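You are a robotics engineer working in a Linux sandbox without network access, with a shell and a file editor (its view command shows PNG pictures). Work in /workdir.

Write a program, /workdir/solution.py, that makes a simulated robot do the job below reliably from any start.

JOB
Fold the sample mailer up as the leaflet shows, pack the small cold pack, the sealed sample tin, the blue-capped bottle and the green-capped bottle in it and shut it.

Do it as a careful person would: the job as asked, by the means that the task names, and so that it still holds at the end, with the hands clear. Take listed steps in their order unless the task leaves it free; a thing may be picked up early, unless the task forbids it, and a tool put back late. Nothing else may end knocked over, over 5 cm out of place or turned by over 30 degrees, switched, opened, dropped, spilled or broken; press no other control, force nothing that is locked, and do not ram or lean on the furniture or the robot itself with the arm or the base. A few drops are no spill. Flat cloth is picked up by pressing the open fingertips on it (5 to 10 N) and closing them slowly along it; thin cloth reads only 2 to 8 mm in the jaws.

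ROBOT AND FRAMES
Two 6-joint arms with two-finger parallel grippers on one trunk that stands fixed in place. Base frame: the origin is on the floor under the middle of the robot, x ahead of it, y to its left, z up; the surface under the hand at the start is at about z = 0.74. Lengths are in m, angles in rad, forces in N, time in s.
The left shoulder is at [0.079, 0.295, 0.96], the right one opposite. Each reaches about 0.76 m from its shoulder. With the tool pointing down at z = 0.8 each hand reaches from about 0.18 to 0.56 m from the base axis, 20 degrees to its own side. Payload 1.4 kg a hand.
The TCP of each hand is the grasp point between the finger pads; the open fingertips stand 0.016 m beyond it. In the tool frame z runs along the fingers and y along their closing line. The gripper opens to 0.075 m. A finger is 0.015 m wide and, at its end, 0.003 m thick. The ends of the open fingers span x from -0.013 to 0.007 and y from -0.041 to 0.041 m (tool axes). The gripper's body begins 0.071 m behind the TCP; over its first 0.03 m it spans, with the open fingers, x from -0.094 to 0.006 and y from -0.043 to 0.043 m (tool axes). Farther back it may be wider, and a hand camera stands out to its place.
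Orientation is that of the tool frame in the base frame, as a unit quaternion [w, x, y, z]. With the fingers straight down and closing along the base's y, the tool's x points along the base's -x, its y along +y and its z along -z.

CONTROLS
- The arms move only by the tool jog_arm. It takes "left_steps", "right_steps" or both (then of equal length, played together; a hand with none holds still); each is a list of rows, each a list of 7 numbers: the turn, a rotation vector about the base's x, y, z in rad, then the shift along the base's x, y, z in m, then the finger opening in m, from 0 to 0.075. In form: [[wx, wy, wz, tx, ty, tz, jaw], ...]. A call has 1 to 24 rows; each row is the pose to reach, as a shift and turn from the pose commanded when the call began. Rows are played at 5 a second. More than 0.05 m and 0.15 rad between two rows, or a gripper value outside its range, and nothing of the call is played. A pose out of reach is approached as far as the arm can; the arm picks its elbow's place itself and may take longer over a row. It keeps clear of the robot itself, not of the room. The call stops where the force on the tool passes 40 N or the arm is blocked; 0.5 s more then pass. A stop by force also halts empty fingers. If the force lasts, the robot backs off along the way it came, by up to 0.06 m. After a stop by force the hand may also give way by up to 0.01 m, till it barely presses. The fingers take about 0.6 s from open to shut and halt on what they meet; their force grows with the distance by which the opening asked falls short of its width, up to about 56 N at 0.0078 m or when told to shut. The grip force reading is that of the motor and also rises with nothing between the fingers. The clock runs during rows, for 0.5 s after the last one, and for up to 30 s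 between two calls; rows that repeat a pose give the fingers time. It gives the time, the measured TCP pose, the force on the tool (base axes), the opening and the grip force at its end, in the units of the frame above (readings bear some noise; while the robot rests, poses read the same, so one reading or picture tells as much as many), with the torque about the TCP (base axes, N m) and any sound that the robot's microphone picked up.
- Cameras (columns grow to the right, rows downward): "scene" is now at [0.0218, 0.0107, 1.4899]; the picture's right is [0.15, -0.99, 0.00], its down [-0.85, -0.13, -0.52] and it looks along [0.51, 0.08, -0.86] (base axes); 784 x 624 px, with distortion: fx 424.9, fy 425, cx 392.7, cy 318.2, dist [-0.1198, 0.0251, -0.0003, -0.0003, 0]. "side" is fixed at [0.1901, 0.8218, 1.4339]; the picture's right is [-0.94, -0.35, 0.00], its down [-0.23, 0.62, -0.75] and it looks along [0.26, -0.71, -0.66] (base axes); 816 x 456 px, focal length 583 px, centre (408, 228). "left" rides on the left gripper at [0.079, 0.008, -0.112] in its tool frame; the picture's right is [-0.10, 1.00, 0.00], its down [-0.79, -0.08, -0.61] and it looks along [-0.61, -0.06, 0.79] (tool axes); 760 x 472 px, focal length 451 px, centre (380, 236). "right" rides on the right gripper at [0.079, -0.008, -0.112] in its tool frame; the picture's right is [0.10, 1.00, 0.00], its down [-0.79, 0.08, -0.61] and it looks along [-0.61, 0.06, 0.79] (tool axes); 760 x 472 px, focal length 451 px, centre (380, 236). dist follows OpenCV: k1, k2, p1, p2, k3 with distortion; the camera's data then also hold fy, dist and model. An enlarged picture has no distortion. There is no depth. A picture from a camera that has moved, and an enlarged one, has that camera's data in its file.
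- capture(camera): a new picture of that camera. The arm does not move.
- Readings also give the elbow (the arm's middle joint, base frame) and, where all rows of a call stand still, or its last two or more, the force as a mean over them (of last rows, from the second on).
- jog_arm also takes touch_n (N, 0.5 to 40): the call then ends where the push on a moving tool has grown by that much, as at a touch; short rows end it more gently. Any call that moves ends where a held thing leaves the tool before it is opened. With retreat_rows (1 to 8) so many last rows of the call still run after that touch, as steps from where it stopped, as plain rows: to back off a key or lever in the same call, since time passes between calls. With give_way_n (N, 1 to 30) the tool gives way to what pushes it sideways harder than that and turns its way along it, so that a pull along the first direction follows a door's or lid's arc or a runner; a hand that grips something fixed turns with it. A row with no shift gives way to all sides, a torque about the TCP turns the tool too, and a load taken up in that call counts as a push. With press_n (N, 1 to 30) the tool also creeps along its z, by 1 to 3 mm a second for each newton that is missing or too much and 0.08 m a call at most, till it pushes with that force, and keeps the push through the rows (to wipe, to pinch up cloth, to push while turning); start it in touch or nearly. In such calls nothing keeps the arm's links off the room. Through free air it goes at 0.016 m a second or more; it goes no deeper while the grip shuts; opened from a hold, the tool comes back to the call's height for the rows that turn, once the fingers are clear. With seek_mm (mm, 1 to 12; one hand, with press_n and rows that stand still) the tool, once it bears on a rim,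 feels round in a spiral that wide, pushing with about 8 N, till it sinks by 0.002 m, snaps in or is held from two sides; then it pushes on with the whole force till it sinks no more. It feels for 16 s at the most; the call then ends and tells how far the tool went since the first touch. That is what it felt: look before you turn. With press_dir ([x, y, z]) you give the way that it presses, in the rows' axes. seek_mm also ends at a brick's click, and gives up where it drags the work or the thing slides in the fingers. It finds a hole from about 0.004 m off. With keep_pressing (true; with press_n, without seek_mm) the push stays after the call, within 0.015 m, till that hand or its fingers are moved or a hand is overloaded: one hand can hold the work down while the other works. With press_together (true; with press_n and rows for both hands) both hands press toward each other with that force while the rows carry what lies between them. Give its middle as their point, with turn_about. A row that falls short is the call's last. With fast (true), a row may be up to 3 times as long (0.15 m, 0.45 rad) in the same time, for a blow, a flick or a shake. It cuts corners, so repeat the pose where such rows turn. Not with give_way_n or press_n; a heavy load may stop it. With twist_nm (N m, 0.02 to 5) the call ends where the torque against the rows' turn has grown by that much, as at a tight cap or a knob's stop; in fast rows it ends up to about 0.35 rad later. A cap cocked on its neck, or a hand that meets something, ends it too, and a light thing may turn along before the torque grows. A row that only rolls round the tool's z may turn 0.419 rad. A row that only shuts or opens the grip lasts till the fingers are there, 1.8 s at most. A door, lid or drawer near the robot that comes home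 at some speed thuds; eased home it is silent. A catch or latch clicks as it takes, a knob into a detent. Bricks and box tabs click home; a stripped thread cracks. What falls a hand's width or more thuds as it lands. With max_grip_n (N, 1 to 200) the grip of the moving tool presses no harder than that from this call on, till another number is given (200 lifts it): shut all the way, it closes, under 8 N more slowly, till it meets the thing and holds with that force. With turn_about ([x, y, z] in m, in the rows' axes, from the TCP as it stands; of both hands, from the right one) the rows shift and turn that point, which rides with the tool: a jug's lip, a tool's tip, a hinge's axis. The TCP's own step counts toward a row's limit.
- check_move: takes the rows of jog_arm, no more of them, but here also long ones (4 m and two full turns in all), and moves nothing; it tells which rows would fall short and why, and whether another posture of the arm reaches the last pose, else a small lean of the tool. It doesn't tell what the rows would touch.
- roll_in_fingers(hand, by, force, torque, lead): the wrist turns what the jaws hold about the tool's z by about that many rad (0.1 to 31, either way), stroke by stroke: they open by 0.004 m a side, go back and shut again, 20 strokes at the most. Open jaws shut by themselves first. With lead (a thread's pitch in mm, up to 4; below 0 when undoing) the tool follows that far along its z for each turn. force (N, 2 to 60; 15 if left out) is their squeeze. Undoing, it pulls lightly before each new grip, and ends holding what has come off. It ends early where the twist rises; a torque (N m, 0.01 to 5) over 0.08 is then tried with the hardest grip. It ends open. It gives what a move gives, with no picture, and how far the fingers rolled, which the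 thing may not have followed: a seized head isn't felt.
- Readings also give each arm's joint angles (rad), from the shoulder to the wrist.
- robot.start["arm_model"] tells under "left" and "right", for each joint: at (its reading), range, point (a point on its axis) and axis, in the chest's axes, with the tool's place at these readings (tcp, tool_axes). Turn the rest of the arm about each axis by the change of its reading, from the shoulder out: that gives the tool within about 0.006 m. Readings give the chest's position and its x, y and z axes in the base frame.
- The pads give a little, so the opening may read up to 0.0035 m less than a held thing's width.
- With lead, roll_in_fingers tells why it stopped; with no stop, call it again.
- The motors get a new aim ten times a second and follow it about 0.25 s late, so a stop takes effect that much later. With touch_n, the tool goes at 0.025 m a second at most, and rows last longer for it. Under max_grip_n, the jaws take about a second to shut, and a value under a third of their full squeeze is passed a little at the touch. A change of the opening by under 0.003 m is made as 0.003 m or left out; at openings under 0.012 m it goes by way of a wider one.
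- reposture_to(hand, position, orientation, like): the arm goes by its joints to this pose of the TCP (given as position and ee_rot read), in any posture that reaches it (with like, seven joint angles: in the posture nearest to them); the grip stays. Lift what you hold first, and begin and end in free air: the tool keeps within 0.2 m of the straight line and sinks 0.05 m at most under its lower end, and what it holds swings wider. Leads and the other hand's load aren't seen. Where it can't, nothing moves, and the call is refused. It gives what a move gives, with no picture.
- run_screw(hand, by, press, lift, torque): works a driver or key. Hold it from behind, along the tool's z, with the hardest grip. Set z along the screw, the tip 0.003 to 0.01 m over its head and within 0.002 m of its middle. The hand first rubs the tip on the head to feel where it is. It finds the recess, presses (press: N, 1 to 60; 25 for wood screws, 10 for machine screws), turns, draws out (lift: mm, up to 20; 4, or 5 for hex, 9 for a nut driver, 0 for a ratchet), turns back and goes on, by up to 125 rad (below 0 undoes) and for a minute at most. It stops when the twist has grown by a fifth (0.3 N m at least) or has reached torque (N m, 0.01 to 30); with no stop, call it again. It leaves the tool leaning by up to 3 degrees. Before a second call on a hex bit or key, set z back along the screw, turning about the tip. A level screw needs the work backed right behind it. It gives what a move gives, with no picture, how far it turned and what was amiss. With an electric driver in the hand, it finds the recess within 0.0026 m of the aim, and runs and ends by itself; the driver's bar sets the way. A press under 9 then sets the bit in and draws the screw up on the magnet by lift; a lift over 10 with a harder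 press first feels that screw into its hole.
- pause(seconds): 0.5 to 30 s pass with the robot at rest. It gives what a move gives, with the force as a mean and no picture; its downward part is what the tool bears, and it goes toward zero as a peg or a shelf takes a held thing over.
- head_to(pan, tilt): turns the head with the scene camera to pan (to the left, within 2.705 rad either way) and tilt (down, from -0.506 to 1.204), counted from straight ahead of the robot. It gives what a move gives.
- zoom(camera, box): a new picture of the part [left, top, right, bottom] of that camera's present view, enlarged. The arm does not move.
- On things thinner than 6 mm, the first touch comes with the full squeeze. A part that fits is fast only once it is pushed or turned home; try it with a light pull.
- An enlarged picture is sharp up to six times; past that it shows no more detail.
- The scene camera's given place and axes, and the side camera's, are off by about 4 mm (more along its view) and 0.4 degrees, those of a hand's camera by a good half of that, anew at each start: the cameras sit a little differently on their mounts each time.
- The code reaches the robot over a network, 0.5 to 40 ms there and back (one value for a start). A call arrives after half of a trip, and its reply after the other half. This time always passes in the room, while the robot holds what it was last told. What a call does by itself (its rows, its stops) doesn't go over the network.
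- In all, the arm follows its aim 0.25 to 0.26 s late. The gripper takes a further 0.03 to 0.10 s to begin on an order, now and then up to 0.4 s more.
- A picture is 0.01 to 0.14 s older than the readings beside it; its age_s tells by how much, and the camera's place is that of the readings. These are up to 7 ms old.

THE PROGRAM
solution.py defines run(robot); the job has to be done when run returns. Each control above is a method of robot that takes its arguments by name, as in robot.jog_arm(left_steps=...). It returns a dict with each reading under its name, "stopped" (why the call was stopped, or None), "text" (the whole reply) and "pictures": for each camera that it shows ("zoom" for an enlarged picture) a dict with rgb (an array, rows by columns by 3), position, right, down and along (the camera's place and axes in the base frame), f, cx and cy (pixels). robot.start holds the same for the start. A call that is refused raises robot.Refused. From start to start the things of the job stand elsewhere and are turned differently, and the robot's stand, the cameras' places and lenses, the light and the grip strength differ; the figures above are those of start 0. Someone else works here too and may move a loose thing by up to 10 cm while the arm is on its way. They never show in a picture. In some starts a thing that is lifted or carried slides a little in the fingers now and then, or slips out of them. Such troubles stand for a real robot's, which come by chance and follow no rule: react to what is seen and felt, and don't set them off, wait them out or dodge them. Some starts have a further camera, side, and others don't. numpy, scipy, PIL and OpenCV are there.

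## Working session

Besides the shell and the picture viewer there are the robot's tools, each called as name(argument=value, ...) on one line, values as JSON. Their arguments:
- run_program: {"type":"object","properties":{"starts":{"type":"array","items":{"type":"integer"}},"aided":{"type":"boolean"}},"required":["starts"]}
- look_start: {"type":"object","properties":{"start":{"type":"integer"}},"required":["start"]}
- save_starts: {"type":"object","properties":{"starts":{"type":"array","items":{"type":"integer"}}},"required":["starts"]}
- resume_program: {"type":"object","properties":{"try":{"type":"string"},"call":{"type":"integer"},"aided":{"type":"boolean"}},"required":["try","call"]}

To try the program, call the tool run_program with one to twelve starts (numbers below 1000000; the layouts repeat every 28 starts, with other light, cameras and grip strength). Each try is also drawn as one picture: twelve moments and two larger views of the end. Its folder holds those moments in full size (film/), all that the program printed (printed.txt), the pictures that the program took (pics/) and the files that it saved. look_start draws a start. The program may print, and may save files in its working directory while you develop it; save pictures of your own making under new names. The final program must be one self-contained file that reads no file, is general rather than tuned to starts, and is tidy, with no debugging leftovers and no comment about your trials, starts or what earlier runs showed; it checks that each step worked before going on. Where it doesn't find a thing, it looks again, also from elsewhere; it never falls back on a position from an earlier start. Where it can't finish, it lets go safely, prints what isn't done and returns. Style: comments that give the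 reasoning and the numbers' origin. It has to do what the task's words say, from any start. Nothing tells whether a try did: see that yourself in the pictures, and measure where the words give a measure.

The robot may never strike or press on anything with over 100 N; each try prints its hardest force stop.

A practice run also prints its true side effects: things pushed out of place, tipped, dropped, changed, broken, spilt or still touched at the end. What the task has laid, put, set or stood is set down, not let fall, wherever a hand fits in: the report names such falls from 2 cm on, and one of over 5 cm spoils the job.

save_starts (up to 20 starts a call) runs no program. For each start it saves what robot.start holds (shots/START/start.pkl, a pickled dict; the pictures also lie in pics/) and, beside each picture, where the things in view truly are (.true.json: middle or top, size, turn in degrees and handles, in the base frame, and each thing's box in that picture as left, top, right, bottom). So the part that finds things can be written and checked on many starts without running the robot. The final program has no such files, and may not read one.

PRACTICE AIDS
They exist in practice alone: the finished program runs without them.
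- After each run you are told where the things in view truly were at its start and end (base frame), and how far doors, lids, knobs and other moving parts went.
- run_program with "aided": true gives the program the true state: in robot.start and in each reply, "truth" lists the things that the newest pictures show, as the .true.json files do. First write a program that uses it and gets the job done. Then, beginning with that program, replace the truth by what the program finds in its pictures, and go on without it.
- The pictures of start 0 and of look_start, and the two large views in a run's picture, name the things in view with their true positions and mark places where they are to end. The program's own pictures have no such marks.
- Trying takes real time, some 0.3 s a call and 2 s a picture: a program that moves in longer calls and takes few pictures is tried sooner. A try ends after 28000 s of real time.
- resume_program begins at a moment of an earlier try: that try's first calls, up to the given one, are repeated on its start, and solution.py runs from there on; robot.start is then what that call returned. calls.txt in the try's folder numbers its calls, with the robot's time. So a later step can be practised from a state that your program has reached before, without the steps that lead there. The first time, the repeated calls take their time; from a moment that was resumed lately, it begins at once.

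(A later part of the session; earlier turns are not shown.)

```bash
cd /workdir; sed -n 1,420p dev/job.py
```

```text
def wrench(force, arm_of_force):
    return np.r_[force, np.cross(arm_of_force, force)]


def lean(arm, out=0, back=0, yaw=0):
    """Fingers down; the hand leans out to its own side and back toward the robot (degrees)."""
    return ry(-back) @ rx(-arm.side * out) @ rz(-arm.side * yaw) @ DOWN


def facing(away, out, back=0):
    """Fingers that close along the level direction away, the hand leaning that way and toward the robot."""
    s = np.sign(away[1])
    return rz(np.degrees(np.arctan2(-s * away[0], s * away[1]))) @ ry(-back) @ rx(-s * out) @ DOWN


class Mailer:
    def __init__(self):
        self.origin, self.yaw = np.array([0.4, 0, TABLE]), 0.0
        self.angles = dict.fromkeys(list(PANELS)[1:], 0.0)
        self.loose = []

    @property
    def R(self):
        return rz(self.yaw)

    def at(self, *point):
        return self.origin + self.R @ point / 1000

    def local(self, p):
        return self.R.T @ (p - self.origin) * 1000

    def on(self, panel, point, **angles):
        """Where a point of the flat blank is now, and how its panel is turned."""
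        R, t = panel_frames({**self.angles, **angles})[panel]
        return self.at(*(R @ point + t)), self.R @ R

    def solids(self, shapes=None):
        Rm = self.R
        return [self.origin + ((shapes or SLABS)[name] @ R.T + t) @ Rm.T / 1000 for name, (R, t) in panel_frames(self.angles).items()]

    def fit(self, picture, evidence, panels):
        """Move the model until its outline is the card's; gives the share of the outline that lies on an edge."""
        start = np.array([*self.origin[:2] * 1000, self.yaw, *(self.angles[p] for p in panels)])

        def put(v, shapes):
            self.origin, self.yaw = np.array([v[0] / 1000, v[1] / 1000, TABLE]), v[2]
            self.angles.update(zip(panels, v[3:]))
            return self.solids(shapes)
        def overlap(v):
            return picture.cover(evidence, put(v, SLABS))[0] - 10 * np.abs(v - start)[3:].sum()
        v = climb(overlap, start, [16, 16, 6] + [0] * len(panels), 2)[0]
        for axis, panel in zip(np.eye(len(v))[3:], panels):
            # Seen from one place, a panel has the same outline at two angles; only the ears and the lid are ever bent backward.
            least = -70 if panel.endswith('ear') else -32 if panel == 'lid' else -6
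            v = max((v + d * axis for d in range(-140, 141, 10) if least < v @ axis + d < 125), key=overlap, default=v)
        v = climb(overlap, v, [8, 8, 3] + [8] * len(panels), 2)[0]
        prior = np.r_[0.001, 0.001, 0.001, [0.01] * len(panels)]
        for r in (30, 30, 20, 20, 12, 12, 8, 5):
            mask = cv2.morphologyEx(picture.cover(evidence, put(v, SLABS))[1], cv2.MORPH_CLOSE, np.ones((7, 7))).astype(np.float32)
            ends = picture.project(np.concatenate(put(v, RIMS))).reshape(-1, 2, 2)
            uv, n = ends[:, 0], unit((ends[:, 1] - ends[:, 0]) @ [[0, 1], [-1, 0]] + 1e-9)
            s = np.arange(-r, r + 1.0)
            inside = picture.sample(mask, uv[:, None] + np.array([-1.5, 1.5])[:, None] * n[:, None])
            n *= np.sign(inside[:, :1] - inside[:, 1:])
            # Along each normal the edge is where the evidence summed from inside is greatest.
            sums = picture.sample(evidence, uv[:, None] + s[:, None] * n[:, None]).cumsum(1)
            top = sums > sums.max(1, keepdims=True) - 0.6
            rim = np.abs(inside[:, 0] - inside[:, 1]) > 0.9
            ok = rim & (sums.max(1) > np.maximum(sums[:, 0], sums[:, -1]) + 1.5) & (top.sum(1) < 7)
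            y = ((top * (s + 0.5)).sum(1) / top.sum(1))[ok]
            J = np.stack([((picture.project(np.concatenate(put(v + d, RIMS))[::2]) - uv) * n).sum(1)[ok] * 100 for d in 0.01 * np.eye(len(v))], 1)
            w = np.ones(len(y))
            for _ in range(6):
                H = J.T @ (J * w[:, None]) + np.diag(prior)
                x = np.linalg.solve(H, J.T @ (w * y) + prior * (start - v))
                w = 1 / (1 + ((y - J @ x) / (r / 3)) ** 2) ** 2
            v = v + x * min(1, 15 / np.abs(x).max(initial=1e-9))
        # An angle that the outline hardly shows stays as expected.
        self.sd = np.sqrt(np.diag(np.linalg.inv(H)))
        put(np.where(self.sd < 2.5, v, start), SLABS)
        shown = rim & (picture.sample(np.abs(evidence), uv[:, None] + np.array([-4, 4])[:, None] * n[:, None]).min(1) > 0.5)
        return (np.abs(y) < 3)[shown[ok]].sum() / max(shown.sum(), 1)

    def printed_angle(self, picture):
        """The lid's angle by the blue frame that is printed on it, or None if that is not seen."""
        def contrast(lid):
            R, t = panel_frames({**self.angles, 'lid': lid})['lid']
            inner, line, outer = (picture.sample(picture.blue, picture.project(self.origin + (P @ R.T + t) @ self.R.T / 1000)[None]).mean() for P in FRAMES)
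            return line - max(inner, outer)
        lid = max(range(35, 97), key=contrast)
        print('  frame', lid, round(float(contrast(lid)), 2), round(float(contrast(91)), 2))  #dev
        return lid if contrast(lid) > 0.2 else None


SLABS = {name: np.array([(*p, z) for p in panel[3] for z in (0, 3)]) for name, panel in PANELS.items()}


def rim(outline):
    """Pairs of points, a short way apart, every 4 mm along both faces' edges."""
    corners = np.array(outline, float)
    return np.array([(*(a + (t + dt) * unit(b - a)), z) for a, b in zip(corners, np.roll(corners, -1, 0))
                     for t in np.arange(2, np.linalg.norm(b - a), 4) for z in (0, 3) for dt in (0, 0.1)])


RIMS = {name: rim(panel[3]) for name, panel in PANELS.items()}
FRAMES = [rim(rectangle(129 - d, 215.7 + d, 80.3 + d))[::4] for d in (-3.5, 0, 3.5)]
SIGHTS = [(-.03, .12, .10, 0, 15, 20), (-.04, .06, .07, 35, 10, 0), (0, .12, .07, 40, 0, 60), (.02, .04, .08, 10, 35, 40),
          (-.07, .0, .07, 0, 0, -20), (-.06, .1, .07, 0, 30, 90), (0.02, .1, .06, 20, 40, -10)]
PALM = np.array([0.006, 0, -0.087])
PARK = np.array([0.3, 0.48, 0.96])
STEEP, FLAT = (22, 30, 14), (6, -2, -10, 38, 46, 54)
# Panels that are small enough for a fingertip on them to drag the blank (mm).
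DRAG_POINTS = np.array([(x, s * y, 2) for x, y in ((0, 135), (87, 122), (-87, 122), (175, 115), (175, 45), (250, 55), (-87, 55), (87, 55))
                        for s in (1, -1)])

MARKS = np.array([(x, s * y, 2) for x, y in ((55, 0), (284, 70), (198, 148), (48, 238), (-48, 238), (-117, 135)) for s in (1, -1)])


class Job:
    def __init__(self, robot):
        self.rig = Rig(robot)
        self.box = Mailer()
        self.items = the_items()
        self.head = self.holder = None
        self.head_shift, self.head_turn = np.zeros(3), np.eye(3)
        self.backdrop = np.zeros(GRID.shape[:2], np.float32)

    # ------------------------------------------------------------ looking

    def park(self, *arms):
        """The hands wait beside the table's top as the head sees it."""
        arms = arms or self.rig.arms
        for a in arms:
            a.bias[:] = 0
        self.rig.move({a: [(PARK * [1, a.side, 1], DOWN)] for a in arms}, speed=0.22)
        for a in arms:
            if a.unsure:
                self.rig.reposture(a)

    def picture(self, points):
        """An enlarged picture from the head of the part of its view that holds these points."""
        uv, size = self.head.project(points), np.array(self.head.rgb.shape[1::-1])
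        half = min(((np.ptp(uv, axis=0) + 40) / size).max(), 1) * size / 2
        middle = np.clip((uv.min(0) + uv.max(0)) / 2, half, size - half)
        box = np.r_[middle - half, middle + half].round().astype(int).tolist()
        picture = Picture(self.rig.zoom(box))
        picture.c, picture.R = picture.c + self.head_shift, self.head_turn @ picture.R
        return picture

    def look(self, *panels):
        """Fit the mailer's place and the angles of these panels to its outline in a new picture."""
        box = self.box
        panels = list(dict.fromkeys(box.loose + list(panels)))
        origin, yaw, angles, fits = box.origin, box.yaw, box.angles, []
        # If the outline doesn't fit from where the mailer was left, the search begins anew 6 cm to each side.
        for shift in ((0, 0, 0), (0.06, 0, 0), (-0.06, 0, 0), (0, 0.06, 0), (0, -0.06, 0)):
            box.origin, box.yaw, box.angles = origin + shift, yaw, dict(angles)
            for _ in range(3):
                before = box.origin
                picture = self.picture(np.concatenate(box.solids()))
                share = box.fit(picture, picture.card_evidence(self.backdrop), panels)
                if np.linalg.norm(box.origin - before) < 0.03:
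                    break
            fits.append((share, box.origin, box.yaw, box.angles, picture))
            if share > 0.6:
                break
        share, box.origin, box.yaw, box.angles, picture = max(fits, key=lambda fit: fit[0])
        self.share = share  #dev
        if share < 0.35:
            raise Failed('the mailer is not seen any more')
        return picture

    def survey(self):
        """Find the blank, the table's edges, the leaflet and the things to pack."""
        rig, box = self.rig, self.box
        self.park()
        corners = np.array([(x, y, TABLE) for x in (0.2, 0.85) for y in (-0.58, 0.58)])
        for pan, tilt in ((0.0, 1.0), (0.3, 1.1), (-0.3, 0.9)):
            rig.call('head_to', pan=pan, tilt=tilt)
            self.head = View(rig.capture('scene'))
            picture = self.picture(corners)
            share, box.origin, box.yaw = find_blank(picture)
            if share > 0.6:
                break
        else:
            raise Failed('the flat mailer was not found')
        self.backdrop = find_backdrop(picture, box, *find_table(picture))
        picture = self.look()
        c, R = fit_camera(picture, box.origin + EDGE_POINTS @ box.R.T, EDGE_NORMALS @ box.R.T, (6, 4, 3, 3))[:2]
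        self.head_shift, self.head_turn = c - picture.c, R @ picture.R.T
        print('head', self.head_shift * 1000, np.degrees(rotvec(self.head_turn)))
        picture = self.picture(corners)
        self.edge, self.sides = find_table(picture)
        self.backdrop = find_backdrop(picture, box, self.edge, self.sides)
        self.leaflet = GRID[self.backdrop == PAPER][:, 0].min(initial=0.9)
        # The base stays on the table, and the hands do their work where they can lean every way.
        self.turned = np.array([max(0.38, self.edge + 0.06), -0.01, TABLE])
        self.home = np.array([np.clip(self.edge + 0.08, 0.43, 0.46), 0, TABLE])
        print('table', self.edge, self.sides, self.leaflet)

    def hand_picture(self, arm):
        # A picture lags the readings, so the hand rests first.
        self.rig.pause()
        picture = Picture(self.rig.capture(arm.name))
        picture.mount = arm.mount(picture)
        picture.c, picture.R = arm.camera(picture.mount, arm.q)
        return picture

    def views(self):
        """Pictures of the table: from the head, then from the hands for what an arm or the lid may hide."""
        yield self.picture(np.array([(x, y, TABLE) for x in (self.edge, 0.8) for y in self.sides]))
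        for y, z, back in ((0.48, 0.96, 0), (0.3, 0.92, -12)):
            for arm in self.rig.arms:
                self.rig.go(arm, [0.3, y * arm.side, z], lean(arm, 0, back))
                picture = self.hand_picture(arm)
                self.park(arm)
                yield picture

    def find_items(self, items):
        # The bottles come first: their caps tell them from the tin, which is as white as they are.
        missing = items[::-1]
        for picture in self.views():
            missing = [item for item in missing
                       if not item.find(picture, self.backdrop, [i.centre for i in self.items if i is not item and i.centre is not None])]
            print('  items', [(round(float(i.score), 2), round(getattr(i, 'fill', 0), 2)) for i in items])
            if not missing:
                return
        raise Failed(f'the {missing[0].name} was not found')

    def calibrate(self, arm):
        """The hand camera looks at the flat blank from several sides, which tells where the hand truly is."""
        rig, box, s = self.rig, self.box, arm.side
        seen_at = [box.origin, box.yaw]

        def step():
            seen_at[:] = box.origin, box.yaw
            arm.sights, arm.cal = [], 0 * arm.cal
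            x, y, _ = box.at(60, 0, 0)
            middle = np.array([np.clip(x - 0.06, 0.34, 0.44), 0.5 * y, TABLE])
            for x, y, z, out, back, yaw in SIGHTS:
                rig.go(arm, middle + [x, y * s, z], rx(-s * out) @ ry(-back) @ rz(-s * yaw) @ DOWN, 0, speed=0.2)
                if sight(self.hand_picture(arm), arm, box.origin, box.R):
                    print(arm.calibrate().round(1))
            self.park(arm)
        # The sights only count if nobody has moved the blank meanwhile.
        self.until(lambda: len(arm.sights) >= 4 and self.lies_at(*seen_at, 0.004, 1.5), step, f'the {arm.name} hand camera does not see the blank')

    # ------------------------------------------------------------ making room

    def room(self):
        """For each cell of the grid, its distance from all that the mailer and the low hands will sweep."""
        box, blank = self.box, [p[3] for p in PANELS.values()]
        swept = [(blank, box.origin + t * (self.turned - box.origin), box.yaw + t * (90 - box.yaw)) for t in np.linspace(0, 1, 16)]
        sides = [p[3] for name, p in PANELS.items() if name.endswith(('outer wall', 'inner wall'))]
        swept += [(sides, self.turned + t * (self.home - self.turned), 90 - 90 * t) for t in np.linspace(0, 1, 16)]
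        swept += [([rectangle(-245, 400, 65)], self.turned + [0.075, 0, 0], 90), ([rectangle(-360, 360, 62)], self.home + [0.025, 0, 0], 90)]
        free = np.ones(GRID.shape[:2], np.uint8)
        for polygons, origin, yaw in swept:
            paint(free, polygons, yaw, (origin[:2] - GRID[0, 0]) / CELL, 0)
        return cv2.distanceTransform(free, cv2.DIST_L2, 5) * CELL

    def make_room(self):
        """What lies in the way, or so far off that only a flat grasp reaches it, is set aside."""
        awkward, moved = [], {}

        def done():
            self.find_items(self.items)
            room = self.room()
            awkward.clear()
            for item in sorted(self.items, key=lambda i: -abs(i.centre[1])):
                outline = np.concatenate(item.solids(*item.centre[:2], item.yaw))[:, :2]
                cells = np.clip((outline - GRID[0, 0]) / CELL, 0, np.array(room.shape) - 1).astype(int)
                clear = room[cells[:, 0], cells[:, 1]].min() > 0.01 and self.plan_grasp(self.hand_for(item), item, STEEP)
                if not clear and np.linalg.norm(item.centre - moved.get(item, 0)) > 0.025:
                    awkward.append(item)
            return not awkward

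        def step():
            item = awkward[0]
            arm, pitch = self.pick(item, STEEP + FLAT)
            p, Q = self.free_place(arm, item, pitch)
            self.set_down(arm, item, p, Q)
            moved[item] = item.centre
            self.park(arm)
        self.until(done, step, 'there is no room to fold the mailer', 10)

    def hand_for(self, item):
        return self.rig.arms[int(item.centre[1] < 0)]

    def free_place(self, arm, item, pitch):
        """The nearest place for the held thing that is out of the way and easy to take it from again."""
        reach = arm.distance(GRID)
        margin = np.min([self.room() - 0.06, GRID[..., 0] - self.edge - 0.05, GRID[..., 1] - self.sides[0] - 0.04, self.sides[1] - 0.04 - GRID[..., 1],
                         cv2.distanceTransform((np.abs(self.backdrop) != 1).astype(np.uint8), cv2.DIST_L2, 5) * CELL - 0.1,
                         reach - 0.2 - 0.004 * pitch, 0.47 + 0.0035 * min(pitch, 22) - reach, GRID[..., 0] - 0.335, 0.5 - np.abs(GRID[..., 1]), arm.side * GRID[..., 1]]
                        + [np.linalg.norm(GRID - i.centre[:2], axis=-1) - 0.09 for i in self.items if i is not item], 0)
        score = np.minimum(margin, 0.005) - 0.02 * np.linalg.norm(GRID - item.centre[:2], axis=-1)
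        for k in np.argsort(-score.ravel())[:3000:15]:
            p = np.r_[GRID.reshape(-1, 2)[k], TABLE + item.grip_z]
            heading = np.degrees(np.arctan2(*(p - arm.points[0])[1::-1]))
            if all(arm.can_grasp(p, rz(heading) @ ry(-lean_back) @ DOWN) for lean_back in (pitch, 14 if p[0] < 0.4 else 30)):
                break
        print('aside', item.name, p, margin.ravel()[k].round(3))
        return p, rz(heading) @ ry(-pitch) @ DOWN

    def set_down(self, arm, item, p, Q):
        rig = self.rig
        rig.move({arm: [(p + 0.04 * UP, Q), (p + 0.012 * UP,)]})
        rig.settle(arm, within=0.003)
        rig.go(arm, p + 0.001 * UP, speed=0.015, hold=1)
        arm.laden = False
        rig.go(arm, jaw=min(item.width + 0.02, 0.075), hold=3)
        rig.go(arm, p + 0.07 * UP)
        item.centre = p - item.grip_z * UP

    # ------------------------------------------------------------ the flat blank

    def turn_blank(self):
        box = self.box

        def step():
            self.drag(self.turned, 90)
            self.park()
            box.origin, box.yaw = (box.origin + 2 * self.planned[0]) / 3, (box.yaw + 2 * self.planned[1]) / 3
        self.look()
        for within, degrees, tries in ((0.02, 5, 6), (0.03, 10, 4)):
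            if self.repeat(lambda: self.lies_at(self.turned, 90, within, degrees), step, tries):
                return
        raise Failed('the blank could not be turned')

    def lies_at(self, origin, yaw, within, degrees):
        return np.linalg.norm(self.box.origin - origin) < within and abs(self.box.yaw - yaw) < degrees

    def lift_edges(self):
        """The front wall and the flap get enough of a set for a fingertip to go under them."""
        box = self.box
        # The hands roll most freely at x = 0.41; the front wall's notch leaves no edge within 11 mm of the middle.
        far = box.origin[0] > 0.405
        for arm, panel, edge, need in ((self.rig.right, 'front wall', (-119.3, 30 if far else -40), 14), (self.rig.left, 'flap', (284, 20 if far else -20), 17)):
            def step():
                self.span_fold(arm, edge, (np.sign(edge[0]), 0))
                self.park(arm)
            box.loose.append(panel)
            self.until(lambda: box.angles[panel] > need, step, f'the {panel} could not be lifted', 7)

    def drag_tracks(self, origin, yaw):
        """The two fingertips' tracks for as much of the way as one drag can go."""
        box = self.box
        start, end = box.origin + DRAG_POINTS @ box.R.T / 1000, origin + DRAG_POINTS @ rz(yaw).T / 1000
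        best = -1, None
        for share in (1, 0.8, 0.6, 0.45, 0.3, 0.2):
            steps = np.linspace(0, share, 7)
            for k, lead in enumerate(DRAG_POINTS):
                track = np.array([start[k] + t * (end[k] - start[k]) + (DRAG_POINTS - lead) @ rz(box.yaw + t * (yaw - box.yaw)).T / 1000
                                  for t in steps])
                x, y = track[..., 0], track[..., 1]
                marks = np.array([track[i, k] + (MARKS - lead) @ rz(box.yaw + t * (yaw - box.yaw)).T / 1000 for i, t in enumerate(steps)])[..., 0]
                middle, farthest = marks[:, 0], marks.max(1)
                if middle.min() < min(middle[0], self.edge + 0.04) - 0.001 or farthest.max() > max(farthest[0], self.leaflet - 0.01) + 0.001:
                    continue
                usable = [(x.min(0) > max(self.edge + 0.015, 0.26)) & (a.distance(track).max(0) < 0.58) & ((a.side * y).min(0) > -0.1) for a in self.rig.arms]
                away = np.maximum(np.diff(x, axis=0), 0).sum(0)
                apart = (y[:, :, None] - y[:, None] - 0.2 * np.abs(x[:, :, None] - x[:, None])).min(0)
                fit = usable[0][:, None] & usable[1] & (apart > 0.13)
                score = np.where(fit, 1 + 0.3 * share + np.minimum(apart, 0.22) - 2 * np.maximum(away, away[:, None]), -1)
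                pair = np.unravel_index(score.argmax(), score.shape)
                if score[pair] > best[0]:
                    best = score[pair], [track[:, i] for i in pair], share, DRAG_POINTS[list(pair)].tolist(), away[list(pair)], apart[pair]
        if best[1] is None:
            raise Failed('no hold on the blank')
        print('drag', best[2:])
        self.planned = best[1][0][-1] - rz(box.yaw + best[2] * (yaw - box.yaw)) @ best[3][0] / 1000, box.yaw + best[2] * (yaw - box.yaw)
        return dict(zip(self.rig.arms, best[1]))

    def drag(self, origin, yaw):
        rig = self.rig
        tracks = self.drag_tracks(origin, yaw)
        rig.move({a: [(T[0] + [0, 0, 0.06], lean(a, 20, np.interp(a.distance(T).max(), [0.45, 0.61], [0, 32]), 60), 0), (T[0] + [0, 0, 0.008],)]
                  for a, T in tracks.items()})
        rig.settle(*rig.arms, within=0.003)
        down = np.array([0, 0, -6.0])
        rig.move({a: [(T[0],), (None, None, None, down)] for a, T in tracks.items()}, speed=0.012, hold=1)
        paths = {}
        for a, T in tracks.items():
            pull = 5 * unit(np.gradient(T, axis=0) + 1e-9) * min(1, np.linalg.norm(T[-1] - T[0]) / 0.01)
            pull[:, 0] = np.minimum(pull[:, 0], 1.5)
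            paths[a] = [(p, None, None, down + f) for p, f in zip(T, pull)]
        rig.move(paths, speed=0.06, hold=1)
        print('  dragged', [(a.force, (a.pose()[0] - tracks[a][-1]) * 1000) for a in rig.arms])
        # A fingertip that is to go away from the robot stays up to 3 cm behind; it is aimed that much farther.
        lag = {a: (T[-1] - a.pose()[0])[0] for a, T in tracks.items()}
        if max(lag.values()) > 0.008:
            rig.move({a: [(a.aim[0] + [d + 0.006, 0, 0], None, None, a.push)] for a, d in lag.items() if d > 0.008}, speed=0.06, hold=1)
            print('  dragged', [(a.force, (a.pose()[0] - tracks[a][-1]) * 1000) for a in rig.arms])
        rig.move({a: [(a.pose()[0], None, None, down / 2), (a.pose()[0] + [0, 0, 0.002],), (a.pose()[0] + [0, 0, 0.06],)] for a in rig.arms})

    def span_fold(self, arm, edge, away, back=12, grip=12, N=18):
        """edge: a point of the panel's free edge; away: the direction from its crease to that edge."""
        rig, box = self.rig, self.box
        away = box.R @ [*away, 0]
        axis = np.cross(away, UP)
        Q0 = rot(axis * np.radians(-2.4)) @ facing(away, 0, back)
        s = -np.sign(Q0[:, 1] @ away)
        inner = lambda Q, w: Q @ [0.007, s * w / 2, 0]
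        pivot = box.at(*edge, 2) - 0.0705 * away
        p = pivot - inner(Q0, 0.075)
        rig.move({arm: [(p + 0.06 * UP, Q0, 0.075), (p + 0.007 * UP,)]})
        rig.settle(arm)
        rig.move({arm: [(p,), (None, None, None, wrench(-10 * UP, Q0 @ [0.007, 0, 0]))]}, speed=0.012, hold=1)
        rig.go(arm, pivot - inner(Q0, 0.0705), push=wrench(-N * UP, inner(Q0, 0.03)))
        arm.jaw = 0
        rig.go(arm, push=arm.push, hold=5, max_grip_n=grip)
        w = np.clip(arm.width, 0.066, 0.072)
        print('  span', arm.width, end='')
        path = []
        for turn in np.arange(5, 41, 5):
            Q = rot(axis * np.radians(turn)) @ Q0
            path.append((pivot - inner(Q, w), Q, 0, wrench(-N * UP, inner(Q, w)) + np.r_[0, 0, 0, axis * 0.2 * min(turn / 25, 1)]))
        rig.move({arm: path}, hold=1)
```

```bash
cd /workdir; sed -n 420,760p dev/job.py
```

```text
        rig.move({arm: path}, hold=1)
        print('  top', arm.width)
        arm.jaw = 0.075
        rig.go(arm, push=arm.push, hold=1, max_grip_n=200)
        rig.move({arm: [(arm.aim[0] + 0.002 * UP,), (arm.aim[0] + 0.03 * UP + 0.005 * away,), (p + 0.06 * UP, Q0)]})

    def on_wall(self, side, y, angle, r, out, force=0):
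        """A point of a path: the shut fingertips on the outer face of the front (side -1) or back wall."""
        box, a = self.box, np.radians(angle)
        along, normal = np.array([side * np.cos(a), 0, np.sin(a)]), np.array([-side * np.sin(a), 0, np.cos(a)])
        clear = 1.5 + 3 * abs(np.sin(np.radians(angle + out)))
        return box.at(*([54 * side, y, 1.5] + r * along - clear * normal)), facing(side * box.R[:, 0], out), 0, force * box.R @ normal

    def wall_arc(self, side, y, first, last, rest):
        """The path that takes a wall from one angle to another; rest: where it would stay by itself."""
        path = []
        for angle in np.linspace(first, last, 2 + int(abs(last - first) / 12)):
            r = np.interp(angle, [60, 140], [56, 52])
            out = np.interp(angle, *(([25, 60, 140], [55, 55, 52]) if side < 0 else ([45, 90, 140], [70, 52, 44])))
            path.append(self.on_wall(side, y, angle, r, out, np.clip(angle - rest, 0, 13 + 0.35 * angle) * 5 / r))
        return path

    def press_at(self, arm, point, Q, N, first=None, come=np.zeros(3), high=0.1):
        rig = self.rig
        p = self.box.at(*point) + (0.003 * abs(Q[2, 1]) + 0.007 * abs(Q[2, 0])) * UP
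        rig.move({arm: [(p + come + high * UP, Q if first is None else first, 0), (p + come + 0.012 * UP,), (p + 0.008 * UP, Q)]})
        rig.settle(arm, within=0.003)
        rig.move({arm: [(p - 0.001 * UP,), (None, None, None, -N * UP)]}, speed=0.012, hold=1)
        print('  hold', self.box.local(arm.pose()[0]), arm.force)

    def let_up(self, arm, *shifts, Q=None):
        p = arm.pose()[0]
        self.rig.move({arm: [(p,), (p + 0.008 * UP, Q)] + [(p + d,) for d in shifts]})

    def crease(self, side, y, angle, seconds):
        rig, box = self.rig, self.box
        pusher = rig.arms[side < 0]
        Q, need = pusher.aim[1], (13 + 0.35 * angle) * 5 / 52
        extra = 0
        for k in range(6):
            x, _, z = box.local(pusher.pose()[0])
            r = np.hypot(side * x - 54, z - 1.5)
            now = np.degrees(np.arctan2(z - 1.5, side * x - 54) + 2 / r)
            print('  wall', round(now), round(r), round(extra, 1), pusher.force)
            if k and now > angle - 2:
                break
            extra = min(extra + (0.5 * np.radians(angle - now) * r if k else 0), 17)
            p, _, _, push = self.on_wall(side, y, angle, np.clip(r, 48, 55), 45, need + extra)
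            rig.move({pusher: [(p, Q, 0, push)]}, speed=0.04, hold=1)
        self.peek(box.at(0, 0, 40), half=200)
        rig.pause(seconds)
        rest = 0.667 * (angle - 12)
        rig.move({pusher: self.wall_arc(side, y, angle - 8, rest - 20, rest + 10)}, speed=0.08)

    def slip_under(self, arm, edge, away):
        rig = self.rig
        rig.move({arm: [(edge + 0.01 * away + 0.05 * UP, facing(away, 55), 0), (edge + 0.01 * away + 0.014 * UP,)]})
        rig.settle(arm, within=0.003)
        rig.go(arm, edge + 0.008 * away + 0.0075 * UP, speed=0.015)
        rig.settle(arm)
        rig.go(arm, edge - 0.008 * away + 0.009 * UP, speed=0.02)
        print('  under', self.box.local(arm.pose()[0]), arm.force)

    def raise_back(self, y=-30):
        rig, box = self.rig, self.box
        L, R = rig.arms
        X = box.R[:, 0]
        rest = box.angles['back wall']
        rig.move({L: [(box.at(295, y, 80), facing(X, 58), 0)]})
        self.press_at(R, (-28, y, 3), facing(-X, 33), 22)
        if rest < 35:
            rig.go(L, box.at(295, y, 15))
            rig.settle(L)
            swing = [self.on_wall(1, y, a, np.interp(a, [14, 108], [200, 208]), np.interp(a, [44, 108], [60, 45]), 1) for a in np.linspace(14, 116, 10)]
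            back = [self.on_wall(1, y, a, 205, out) for a, out in ((85, 52), (70, 58), (55, 64), (40, 68))]
            rig.move({L: [(box.at(260, y, 12),)] + swing + swing[-1:] * 5 + back}, speed=0.09)
            rest = 42
        rig.go(L, box.at(190, y, 60), facing(X, 70), speed=0.09)
        self.peek(box.at(0, 0, 40), half=200)
        rig.move({L: [(box.at(130, y, 36),)] + self.wall_arc(1, y, 40, 136, rest)}, speed=0.06)
        box.angles.update({'back wall': 88, 'lid': -22, 'left back ear': -43, 'right back ear': -43})
        self.crease(1, y, 156, 25)
        self.let_up(R, 0.1 * UP - 0.05 * X)
        rig.go(L, box.at(200, y, 90), facing(X, 55))
        self.park()

    def over_the_lid(self):
        """While the mailer lies across, the left hand's way between its own side and the base."""
        box = self.box
        return [(box.at(x, -30, 260), facing(box.R[:, 0], 0, 40)) for x in (190, -15)]

    def raise_front(self, y=-30):
        rig, box = self.rig, self.box
        L, R = rig.arms
        X = box.R[:, 0]
        rest = box.angles['front wall']
        rig.move({L: self.over_the_lid() + [(box.at(-15, y, 150), facing(X, 0, 22), 0)], R: [(box.at(-132, y, 60), facing(-X, 55), 0)]})
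        self.press_at(L, (17, -10, 3), facing(X, 0, 27), 15, come=-0.025 * X)
        self.slip_under(R, box.at(-118, y, 0), -X)
        rig.move({R: self.wall_arc(-1, y, 25, 138, rest)}, speed=0.06)
        box.angles.update({'front wall': 92, 'left front ear': -43, 'right front ear': -43})
        self.crease(-1, y, 155, 25)
        self.let_up(L, 0.1 * UP - 0.025 * X)
        rig.move({R: [(box.at(-140, -10, 80),), (PARK * [1, -1, 1], DOWN)], L: self.over_the_lid()[::-1]})
        self.park()

    def on_front(self, arm, y, angle=88, r=42):
        """The pose of a hand that holds the front wall from its top edge."""
        box, a = self.box, np.radians(angle)
        return box.at(-54 - r * np.cos(a), y, 1.5 + r * np.sin(a)), box.R @ ry(angle - 90) @ lean(arm, 25, 0, 90)

    def take_front(self, arm, y):
        rig = self.rig
        p, Q = self.on_front(arm, y)
        rig.move({arm: [(p - 0.06 * Q[:, 2], Q, 0.04), (p,)]})
        rig.settle(arm, within=0.003)
        arm.jaw = 0
        rig.go(arm, hold=4, max_grip_n=200)
        print('  pinch', arm.width)
        if not 0.0008 < arm.width < 0.006:
            raise Stopped('the front wall was missed')
        arm.laden = True

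    def leave_front(self, arm):
        p, Q = arm.aim
        arm.laden = False
        self.rig.move({arm: [(None,), (None, None, 0.03), (None,), (None,), (p - 0.06 * Q[:, 2],)]})

    def carry(self, arm, origin, yaw, y=-20):
        rig, box = self.rig, self.box
        self.take_front(arm, y)
        path = []
        for box.origin, box.yaw in zip(np.linspace(box.origin, origin, 12), np.linspace(box.yaw, yaw, 12)):
            p, Q = self.on_front(arm, y)
            path.append((p + 0.006 * UP, Q))
        rig.move({arm: path + [(p + 0.002 * UP,)]}, speed=0.08)
        rig.settle(arm, within=0.003)
        self.leave_front(arm)

    def on_ear(self, arm, end, angle, Q, force=True, r=41):
        """A point of a path: the shut fingertips on the outer face of a front (end -1) or back ear."""
        box, s, a = self.box, arm.side, np.radians(angle)
        r, z = np.interp(angle, [90, 150], [r, 38]), np.interp(angle, [80, 120], [22, 17])
        wall = np.radians(box.angles['front wall' if end < 0 else 'back wall'])
        along, normal = np.array([-end * np.sin(a), s * np.cos(a), 0]), np.array([-end * np.cos(a), -s * np.sin(a), 0])
        clear = 1.5 + 6 * abs(Q[:, 0] @ normal) + 3 * abs(Q[:, 1] @ normal)
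        p = np.array([end * (54 + z / np.tan(wall)), s * 100.2, z]) + r * along - clear * normal
        return box.at(*p), box.R @ Q, 0, force * np.clip(angle + 25, 0, 22 + 0.35 * angle) * 1.5 / r * box.R @ normal

    def fold_ear(self, arm, end):
        rig, box = self.rig, self.box
        aside = box.R @ [0, 0.05 * arm.side, 0]
        if end > 0:
            first = min(box.angles[arm.name + ' back ear'], 0)
            p = box.at(71 - 45 * np.sin(np.radians(first)), 126 * arm.side, 22)
            turn = lambda a: lean(arm, 60, np.interp(a, [-40, 0], [16, 8]))
            rig.move({arm: [(p + 1.4 * aside + 0.05 * UP, box.R @ turn(first), 0), (p + aside,)]})
            rig.settle(arm, within=0.003)
            rig.move({arm: [(p,), self.on_ear(arm, end, first, turn(first), r=36)]}, speed=0.05)
            rig.track(arm, [self.on_ear(arm, end, a, turn(a), r=np.interp(a, [30, 90], [36, 32])) for a in np.linspace(first, 90, 9)[1:]], speed=0.05)
            print('  ear1', box.local(arm.pose()[0]), box.local(arm.aim[0]))  #dev
            self.peek(box.at(0, 100 * arm.side, 30), half=150)  #dev
            bent = box.local(arm.pose()[0])[0] < 36
            rig.pause(1)
            arm.bias[:] = 0
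            rig.move({arm: [self.on_ear(arm, end, a, turn(a), False, 32) for a in (60, 30, 5)]}, speed=0.08)
            rig.go(arm, arm.aim[0] + 1.2 * aside + 0.02 * UP)
            self.peek(box.at(0, 100 * arm.side, 30), half=150)  #dev
            if not bent:
                return
            first, last, turn = -5, 142, lambda a: lean(arm, 36, 27, 88)
            rig.go(arm, R=box.R @ turn(0))
        else:
            first, last = box.angles[arm.name + ' front ear'] - 22, 147
            turn = lambda a: lean(arm, 42, np.interp(a, [40, 140], [20, -8]), np.interp(a, [90, 160], [90, 60]))
        p, Q = self.on_ear(arm, end, first, turn(first))[:2]
        wide = box.R @ [0.014 * min(end, 0), 0, 0]
        rig.move({arm: [(p + wide + aside + 0.04 * UP, Q, 0), (p + wide + 0.5 * aside + 0.003 * UP,), (p,)]}, speed=0.1)
        rig.track(arm, [self.on_ear(arm, end, a, turn(a)) for a in [*np.arange(first + 22, last - 8, 16), last, last]], speed=0.06)
        self.peek(box.at(0, 100 * arm.side, 30), half=150)  #dev
        rig.pause(15)
        arm.bias[:] = 0
        rig.move({arm: [self.on_ear(arm, end, a, turn(a), False) for a in (115, 90, 65)]}, speed=0.08)
        rig.go(arm, arm.aim[0] + 1.2 * aside + 0.04 * UP)

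    def straighten(self, arm):
        rig, box, s = self.rig, self.box, arm.side
        rig.move({arm: [(box.at(0, 170 * s, 190), box.R @ lean(arm, 45, 38)), (box.at(150, 125 * s, 190),), (box.at(150, 65 * s, 182),)]})
        rig.move({arm: [(box.at(55, 65 * s, 188),)]}, speed=0.08, hold=2)
        print('  nudge', box.local(arm.pose()[0]), arm.force)
        rig.move({arm: [(box.at(115, 65 * s, 186),), (box.at(115, 150 * s, 195),), (box.at(0, 200 * s, 150),)]}, speed=0.08)

    def beside(self, arm, y, z, out, jaw=0, push=(0, 0), back=22, x=-8):
        """A point of a path at the arm's own side wall; y, z: where the outer fingertip is."""
        box, s = self.box, arm.side
        Q = box.R @ rx(-s * out) @ ry(-back) @ DOWN
        return box.at(x, s * y, z) - s * jaw / 2 * Q[:, 1], Q, jaw, box.R @ [0, s * push[0], push[1]]

    def follow(self, holder):
        """The box goes with the hand that holds it."""
        box = self.box
        p, Q = holder.pose()
        box.yaw = self.grasp[1] + np.degrees(rotvec(Q @ self.grasp[2].T)[2])
        box.origin[:2] = (p - box.R @ self.grasp[0] / 1000)[:2]

    def swing_side(self, arm, holder):
        rig, box = self.rig, self.box
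        p = holder.aim[0]
        rig.move({arm: [self.beside(arm, 260, 70, 55, back=5, x=-22), self.beside(arm, 256, 13, 55, back=5, x=-22)], holder: [(None,), (p + 0.028 * UP,)]})
        rig.settle(arm, holder, within=0.003)
        rig.go(arm, *self.beside(arm, 222, 10, 55, back=5, x=-22), speed=0.05)
        rig.move({holder: [(p,), (None, None, None, -12 * UP)]}, speed=0.04)
        self.follow(holder)
        path = []
        for angle in np.linspace(10, 90, 8):
            a, r = np.radians(angle), np.interp(angle, [10, 90], [121, 112])
            path.append(self.beside(arm, 103.3 + r * np.cos(a) + 4 * np.sin(a), 1.5 + r * np.sin(a) - 3 * np.cos(a), np.interp(angle, [50, 90], [55, 45]),
                                    push=(-np.sin(a), np.cos(a)), back=min(22, angle / 2), x=np.interp(angle, [10, 90], [-22, -8])))
        rig.move({arm: path}, speed=0.08)
        self.follow(holder)
        path = []
        for angle in np.arange(0, 106, 15):
            a, r = np.radians(angle), 38
            path.append(self.beside(arm, 103.3 - r * np.sin(a) + 4 * np.cos(a), 66.4 + r * np.cos(a) + 4 * np.sin(a), np.interp(angle, [0, 90], [45, 30]),
                                    push=(-3.5 * np.cos(a), -3.5 * np.sin(a))))
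        rig.track(arm, path, speed=0.06)
        self.peek(box.at(0, 100 * arm.side, 50), half=150)
        rig.pause(10)
        arm.bias[:] = 0
        rig.move({arm: [self.beside(arm, 85, 95, 36), self.beside(arm, 125, 100, 45), self.beside(arm, 180, 82, 45)]}, speed=0.1)

    def astride(self, arm, y, z, out, jaw, push=(0, 0), back=45):
        """As beside, but y, z: where the inner fingertip is. The hand leans back so that its palm is over the wall's top."""
        p, Q, _, push = self.beside(arm, y, z, out, 0, push, back, 28)
        return p + arm.side * jaw / 2 * Q[:, 1], Q, jaw, push

    def roll_side(self, arm, holder):
        rig, box = self.rig, self.box
        rig.go(arm, *self.astride(arm, 155, 102, 45, 0.07), hold=3)
        for part in ([(100, 102, 36, 0.07, (-1, -0.5)), (64, 94, 26, 0.07, (-1, -1.5))],
                     [(56, 78, 19, 0.07, (0, -2.5)), (54, 63, 12, 0.066, (0, -3))],
                     [(55, 44, 6, 0.054, (0, -3))], [(63, 30, 2, 0.044, (0, -2))], [(76, 22, 0, 0.03, (0, -1))]):
            self.follow(holder)
            rig.track(arm, [self.astride(arm, *k) for k in part], speed=0.05)
            print('  roll', box.local(arm.pose()[0]), box.local(arm.aim[0]), arm.width, arm.force)
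            self.peek(box.at(0, 100 * arm.side, 50), half=130)
        arm.bias[:] = 0
        rig.move({arm: [self.astride(arm, 86, 21, 0, 0.02), self.astride(arm, 91, 21, 0, 0.013)]})
        self.seat_side(arm)

    def seat_side(self, arm):
        rig, box, s = self.rig, self.box, arm.side
        for k in range(3):
            rig.go(arm, *self.astride(arm, 99, 21, 0, 0), hold=5, max_grip_n=200)
            print('  squeezed', box.local(arm.pose()[0]), arm.width, arm.force)
            self.peek(box.at(0, 100 * s, 50), half=130)
            if arm.width < 0.0105:
                break
            rig.move({arm: [self.astride(arm, 82, 20, 0, 0.024, (0, -3))]}, hold=2)
        p, Q = self.astride(arm, 99, 17, 0, 0, back=51)[:2]
        rig.go(arm, p, Q, push=wrench(-18 * UP, Q @ PALM), hold=3, max_grip_n=8)
        print('  pressed', box.local(arm.pose()[0]), box.local(arm.pose()[0] + arm.pose()[1] @ PALM), arm.width, arm.force)
        self.peek(box.at(0, 100 * s, 50), half=130)
        rig.go(arm, None, None, 0.014, wrench(-22 * UP, Q @ PALM), hold=3)
        print('  pressed', box.local(arm.pose()[0]), box.local(arm.pose()[0] + arm.pose()[1] @ PALM), arm.width, arm.force)
        self.peek(box.at(0, 100 * s, 50), half=130)
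        rig.move({arm: [(None, None, 0.026), (box.at(10, 99 * s, 100), Q), (box.at(-10, 160 * s, 120),)]}, max_grip_n=200)

    def plan_grasp(self, arm, item, pitches):
        """The handiest grasp that the arm reaches; the jaws square up a thing that lies askew between them."""
        p = item.centre + item.grip_z * UP
        bearing = np.degrees(np.arctan2(*(p - arm.points[0])[1::-1]))
        options = []
        for flip, askew in itertools.product((0, 180), range(-40, 41, 10)):
            heading = bearing + askew if item.round else (item.yaw + flip + askew - bearing + 180) % 360 - 180 + bearing
            if abs(heading - bearing) < 112 and (item.width < 0.03 or abs(askew) <= 20):
                options += [(abs(askew) / 10 + abs(pitch - 22) / 10 + abs(roll) / 5 + abs(heading - bearing) / 60, heading, pitch, roll)
                            for pitch in pitches for roll in (0, 8 * np.sign(bearing - heading))]
        for _, heading, pitch, roll in sorted(options):
            Q = rz(heading) @ rx(roll) @ ry(-pitch) @ DOWN
            if arm.can_grasp(p, Q):
                print('  grasp', item.name, round(heading), round(item.yaw), pitch, roll)
                return p, Q, pitch
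        return None

    def pick(self, item, pitches):
        """Take the thing up; the hand camera has the last word on where it is."""
        rig, arm = self.rig, self.hand_for(item)
        for _ in range(4):
            plan = self.plan_grasp(arm, item, pitches)
            if not plan:
                raise Failed(f'the {item.name} is out of reach')
            p, Q, pitch = plan
            # From here the hand camera has the whole thing in view, ahead of the fingers.
            hover = p + Q @ HOVER + 0.012 * UP
            rig.move({arm: [(hover + 0.04 * UP, Q, 0.075), (hover,)]})
            expected = item.centre
            if not item.fit(self.hand_picture(arm), self.backdrop, [*item.centre[:2], item.yaw]):
                print('  not seen', item.fill)
                break
            print('  found', item.name, (item.centre - expected) * 1000, item.yaw, item.fill)
            plan = self.plan_grasp(arm, item, pitches)
            if not plan:
                break
            if np.linalg.norm(item.centre - expected) > 0.02:
                continue
            p, Q, pitch = plan
            rig.move({arm: [(p + 0.05 * UP, Q), (p + 0.028 * UP,)]})
            rig.settle(arm, within=0.003)
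            rig.go(arm, p, speed=0.03)
            rig.settle(arm)
            arm.jaw = 0
            rig.go(arm, hold=8, max_grip_n=20)
            print('  picked', arm.width, (arm.pose()[0] - p) * 1000)
            if not arm.holds(item):
                break
            arm.laden = True
            rig.go(arm, p + 0.04 * UP)
            return arm, pitch
        raise Stopped(f'the {item.name} was missed')

    def place(self, arm, item, pitch):
        rig, box = self.rig, self.box
        z = item.z + 1000 * (item.grip_z + BOARD)
        # Near a side wall the hand leans inward, as its fingers get thicker toward their roots.
        Q, first, last = (box.R @ rx(y - np.clip(y, -62, 62)) @ ry(-pitch) @ DOWN for y in (0, item.entry, item.y))
        over = np.clip(item.entry, -63, 63)
        rig.move({arm: [(box.at(-10, 240 * arm.side, 55), Q), (box.at(-10, 190 * arm.side, 112),), (box.at(0, over, 110), first), (box.at(0, over, 85),)]})
        rig.settle(arm)
        rig.go(arm, box.at(2, item.entry, 42), speed=0.06)
        rig.settle(arm)
        rig.go(arm, box.at(2, item.entry, z + 4), speed=0.03)
        print('  lowered', box.local(arm.pose()[0]), box.local(arm.aim[0]), arm.width, arm.force)  #dev
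        if (arm.pose()[0] - arm.aim[0])[2] > 0.012:
            raise Stopped(f'the {item.name} is caught on something')
        rig.go(arm, box.at(8, item.y, z + 4), last, speed=0.03)
        rig.settle(arm)
        rig.go(arm, box.at(8, item.y, z), speed=0.015, hold=1)
        print('  placed', box.local(arm.pose()[0]), arm.width, arm.force)  #dev
        arm.laden = False
        rig.go(arm, jaw=item.width + 0.006, hold=3)
```

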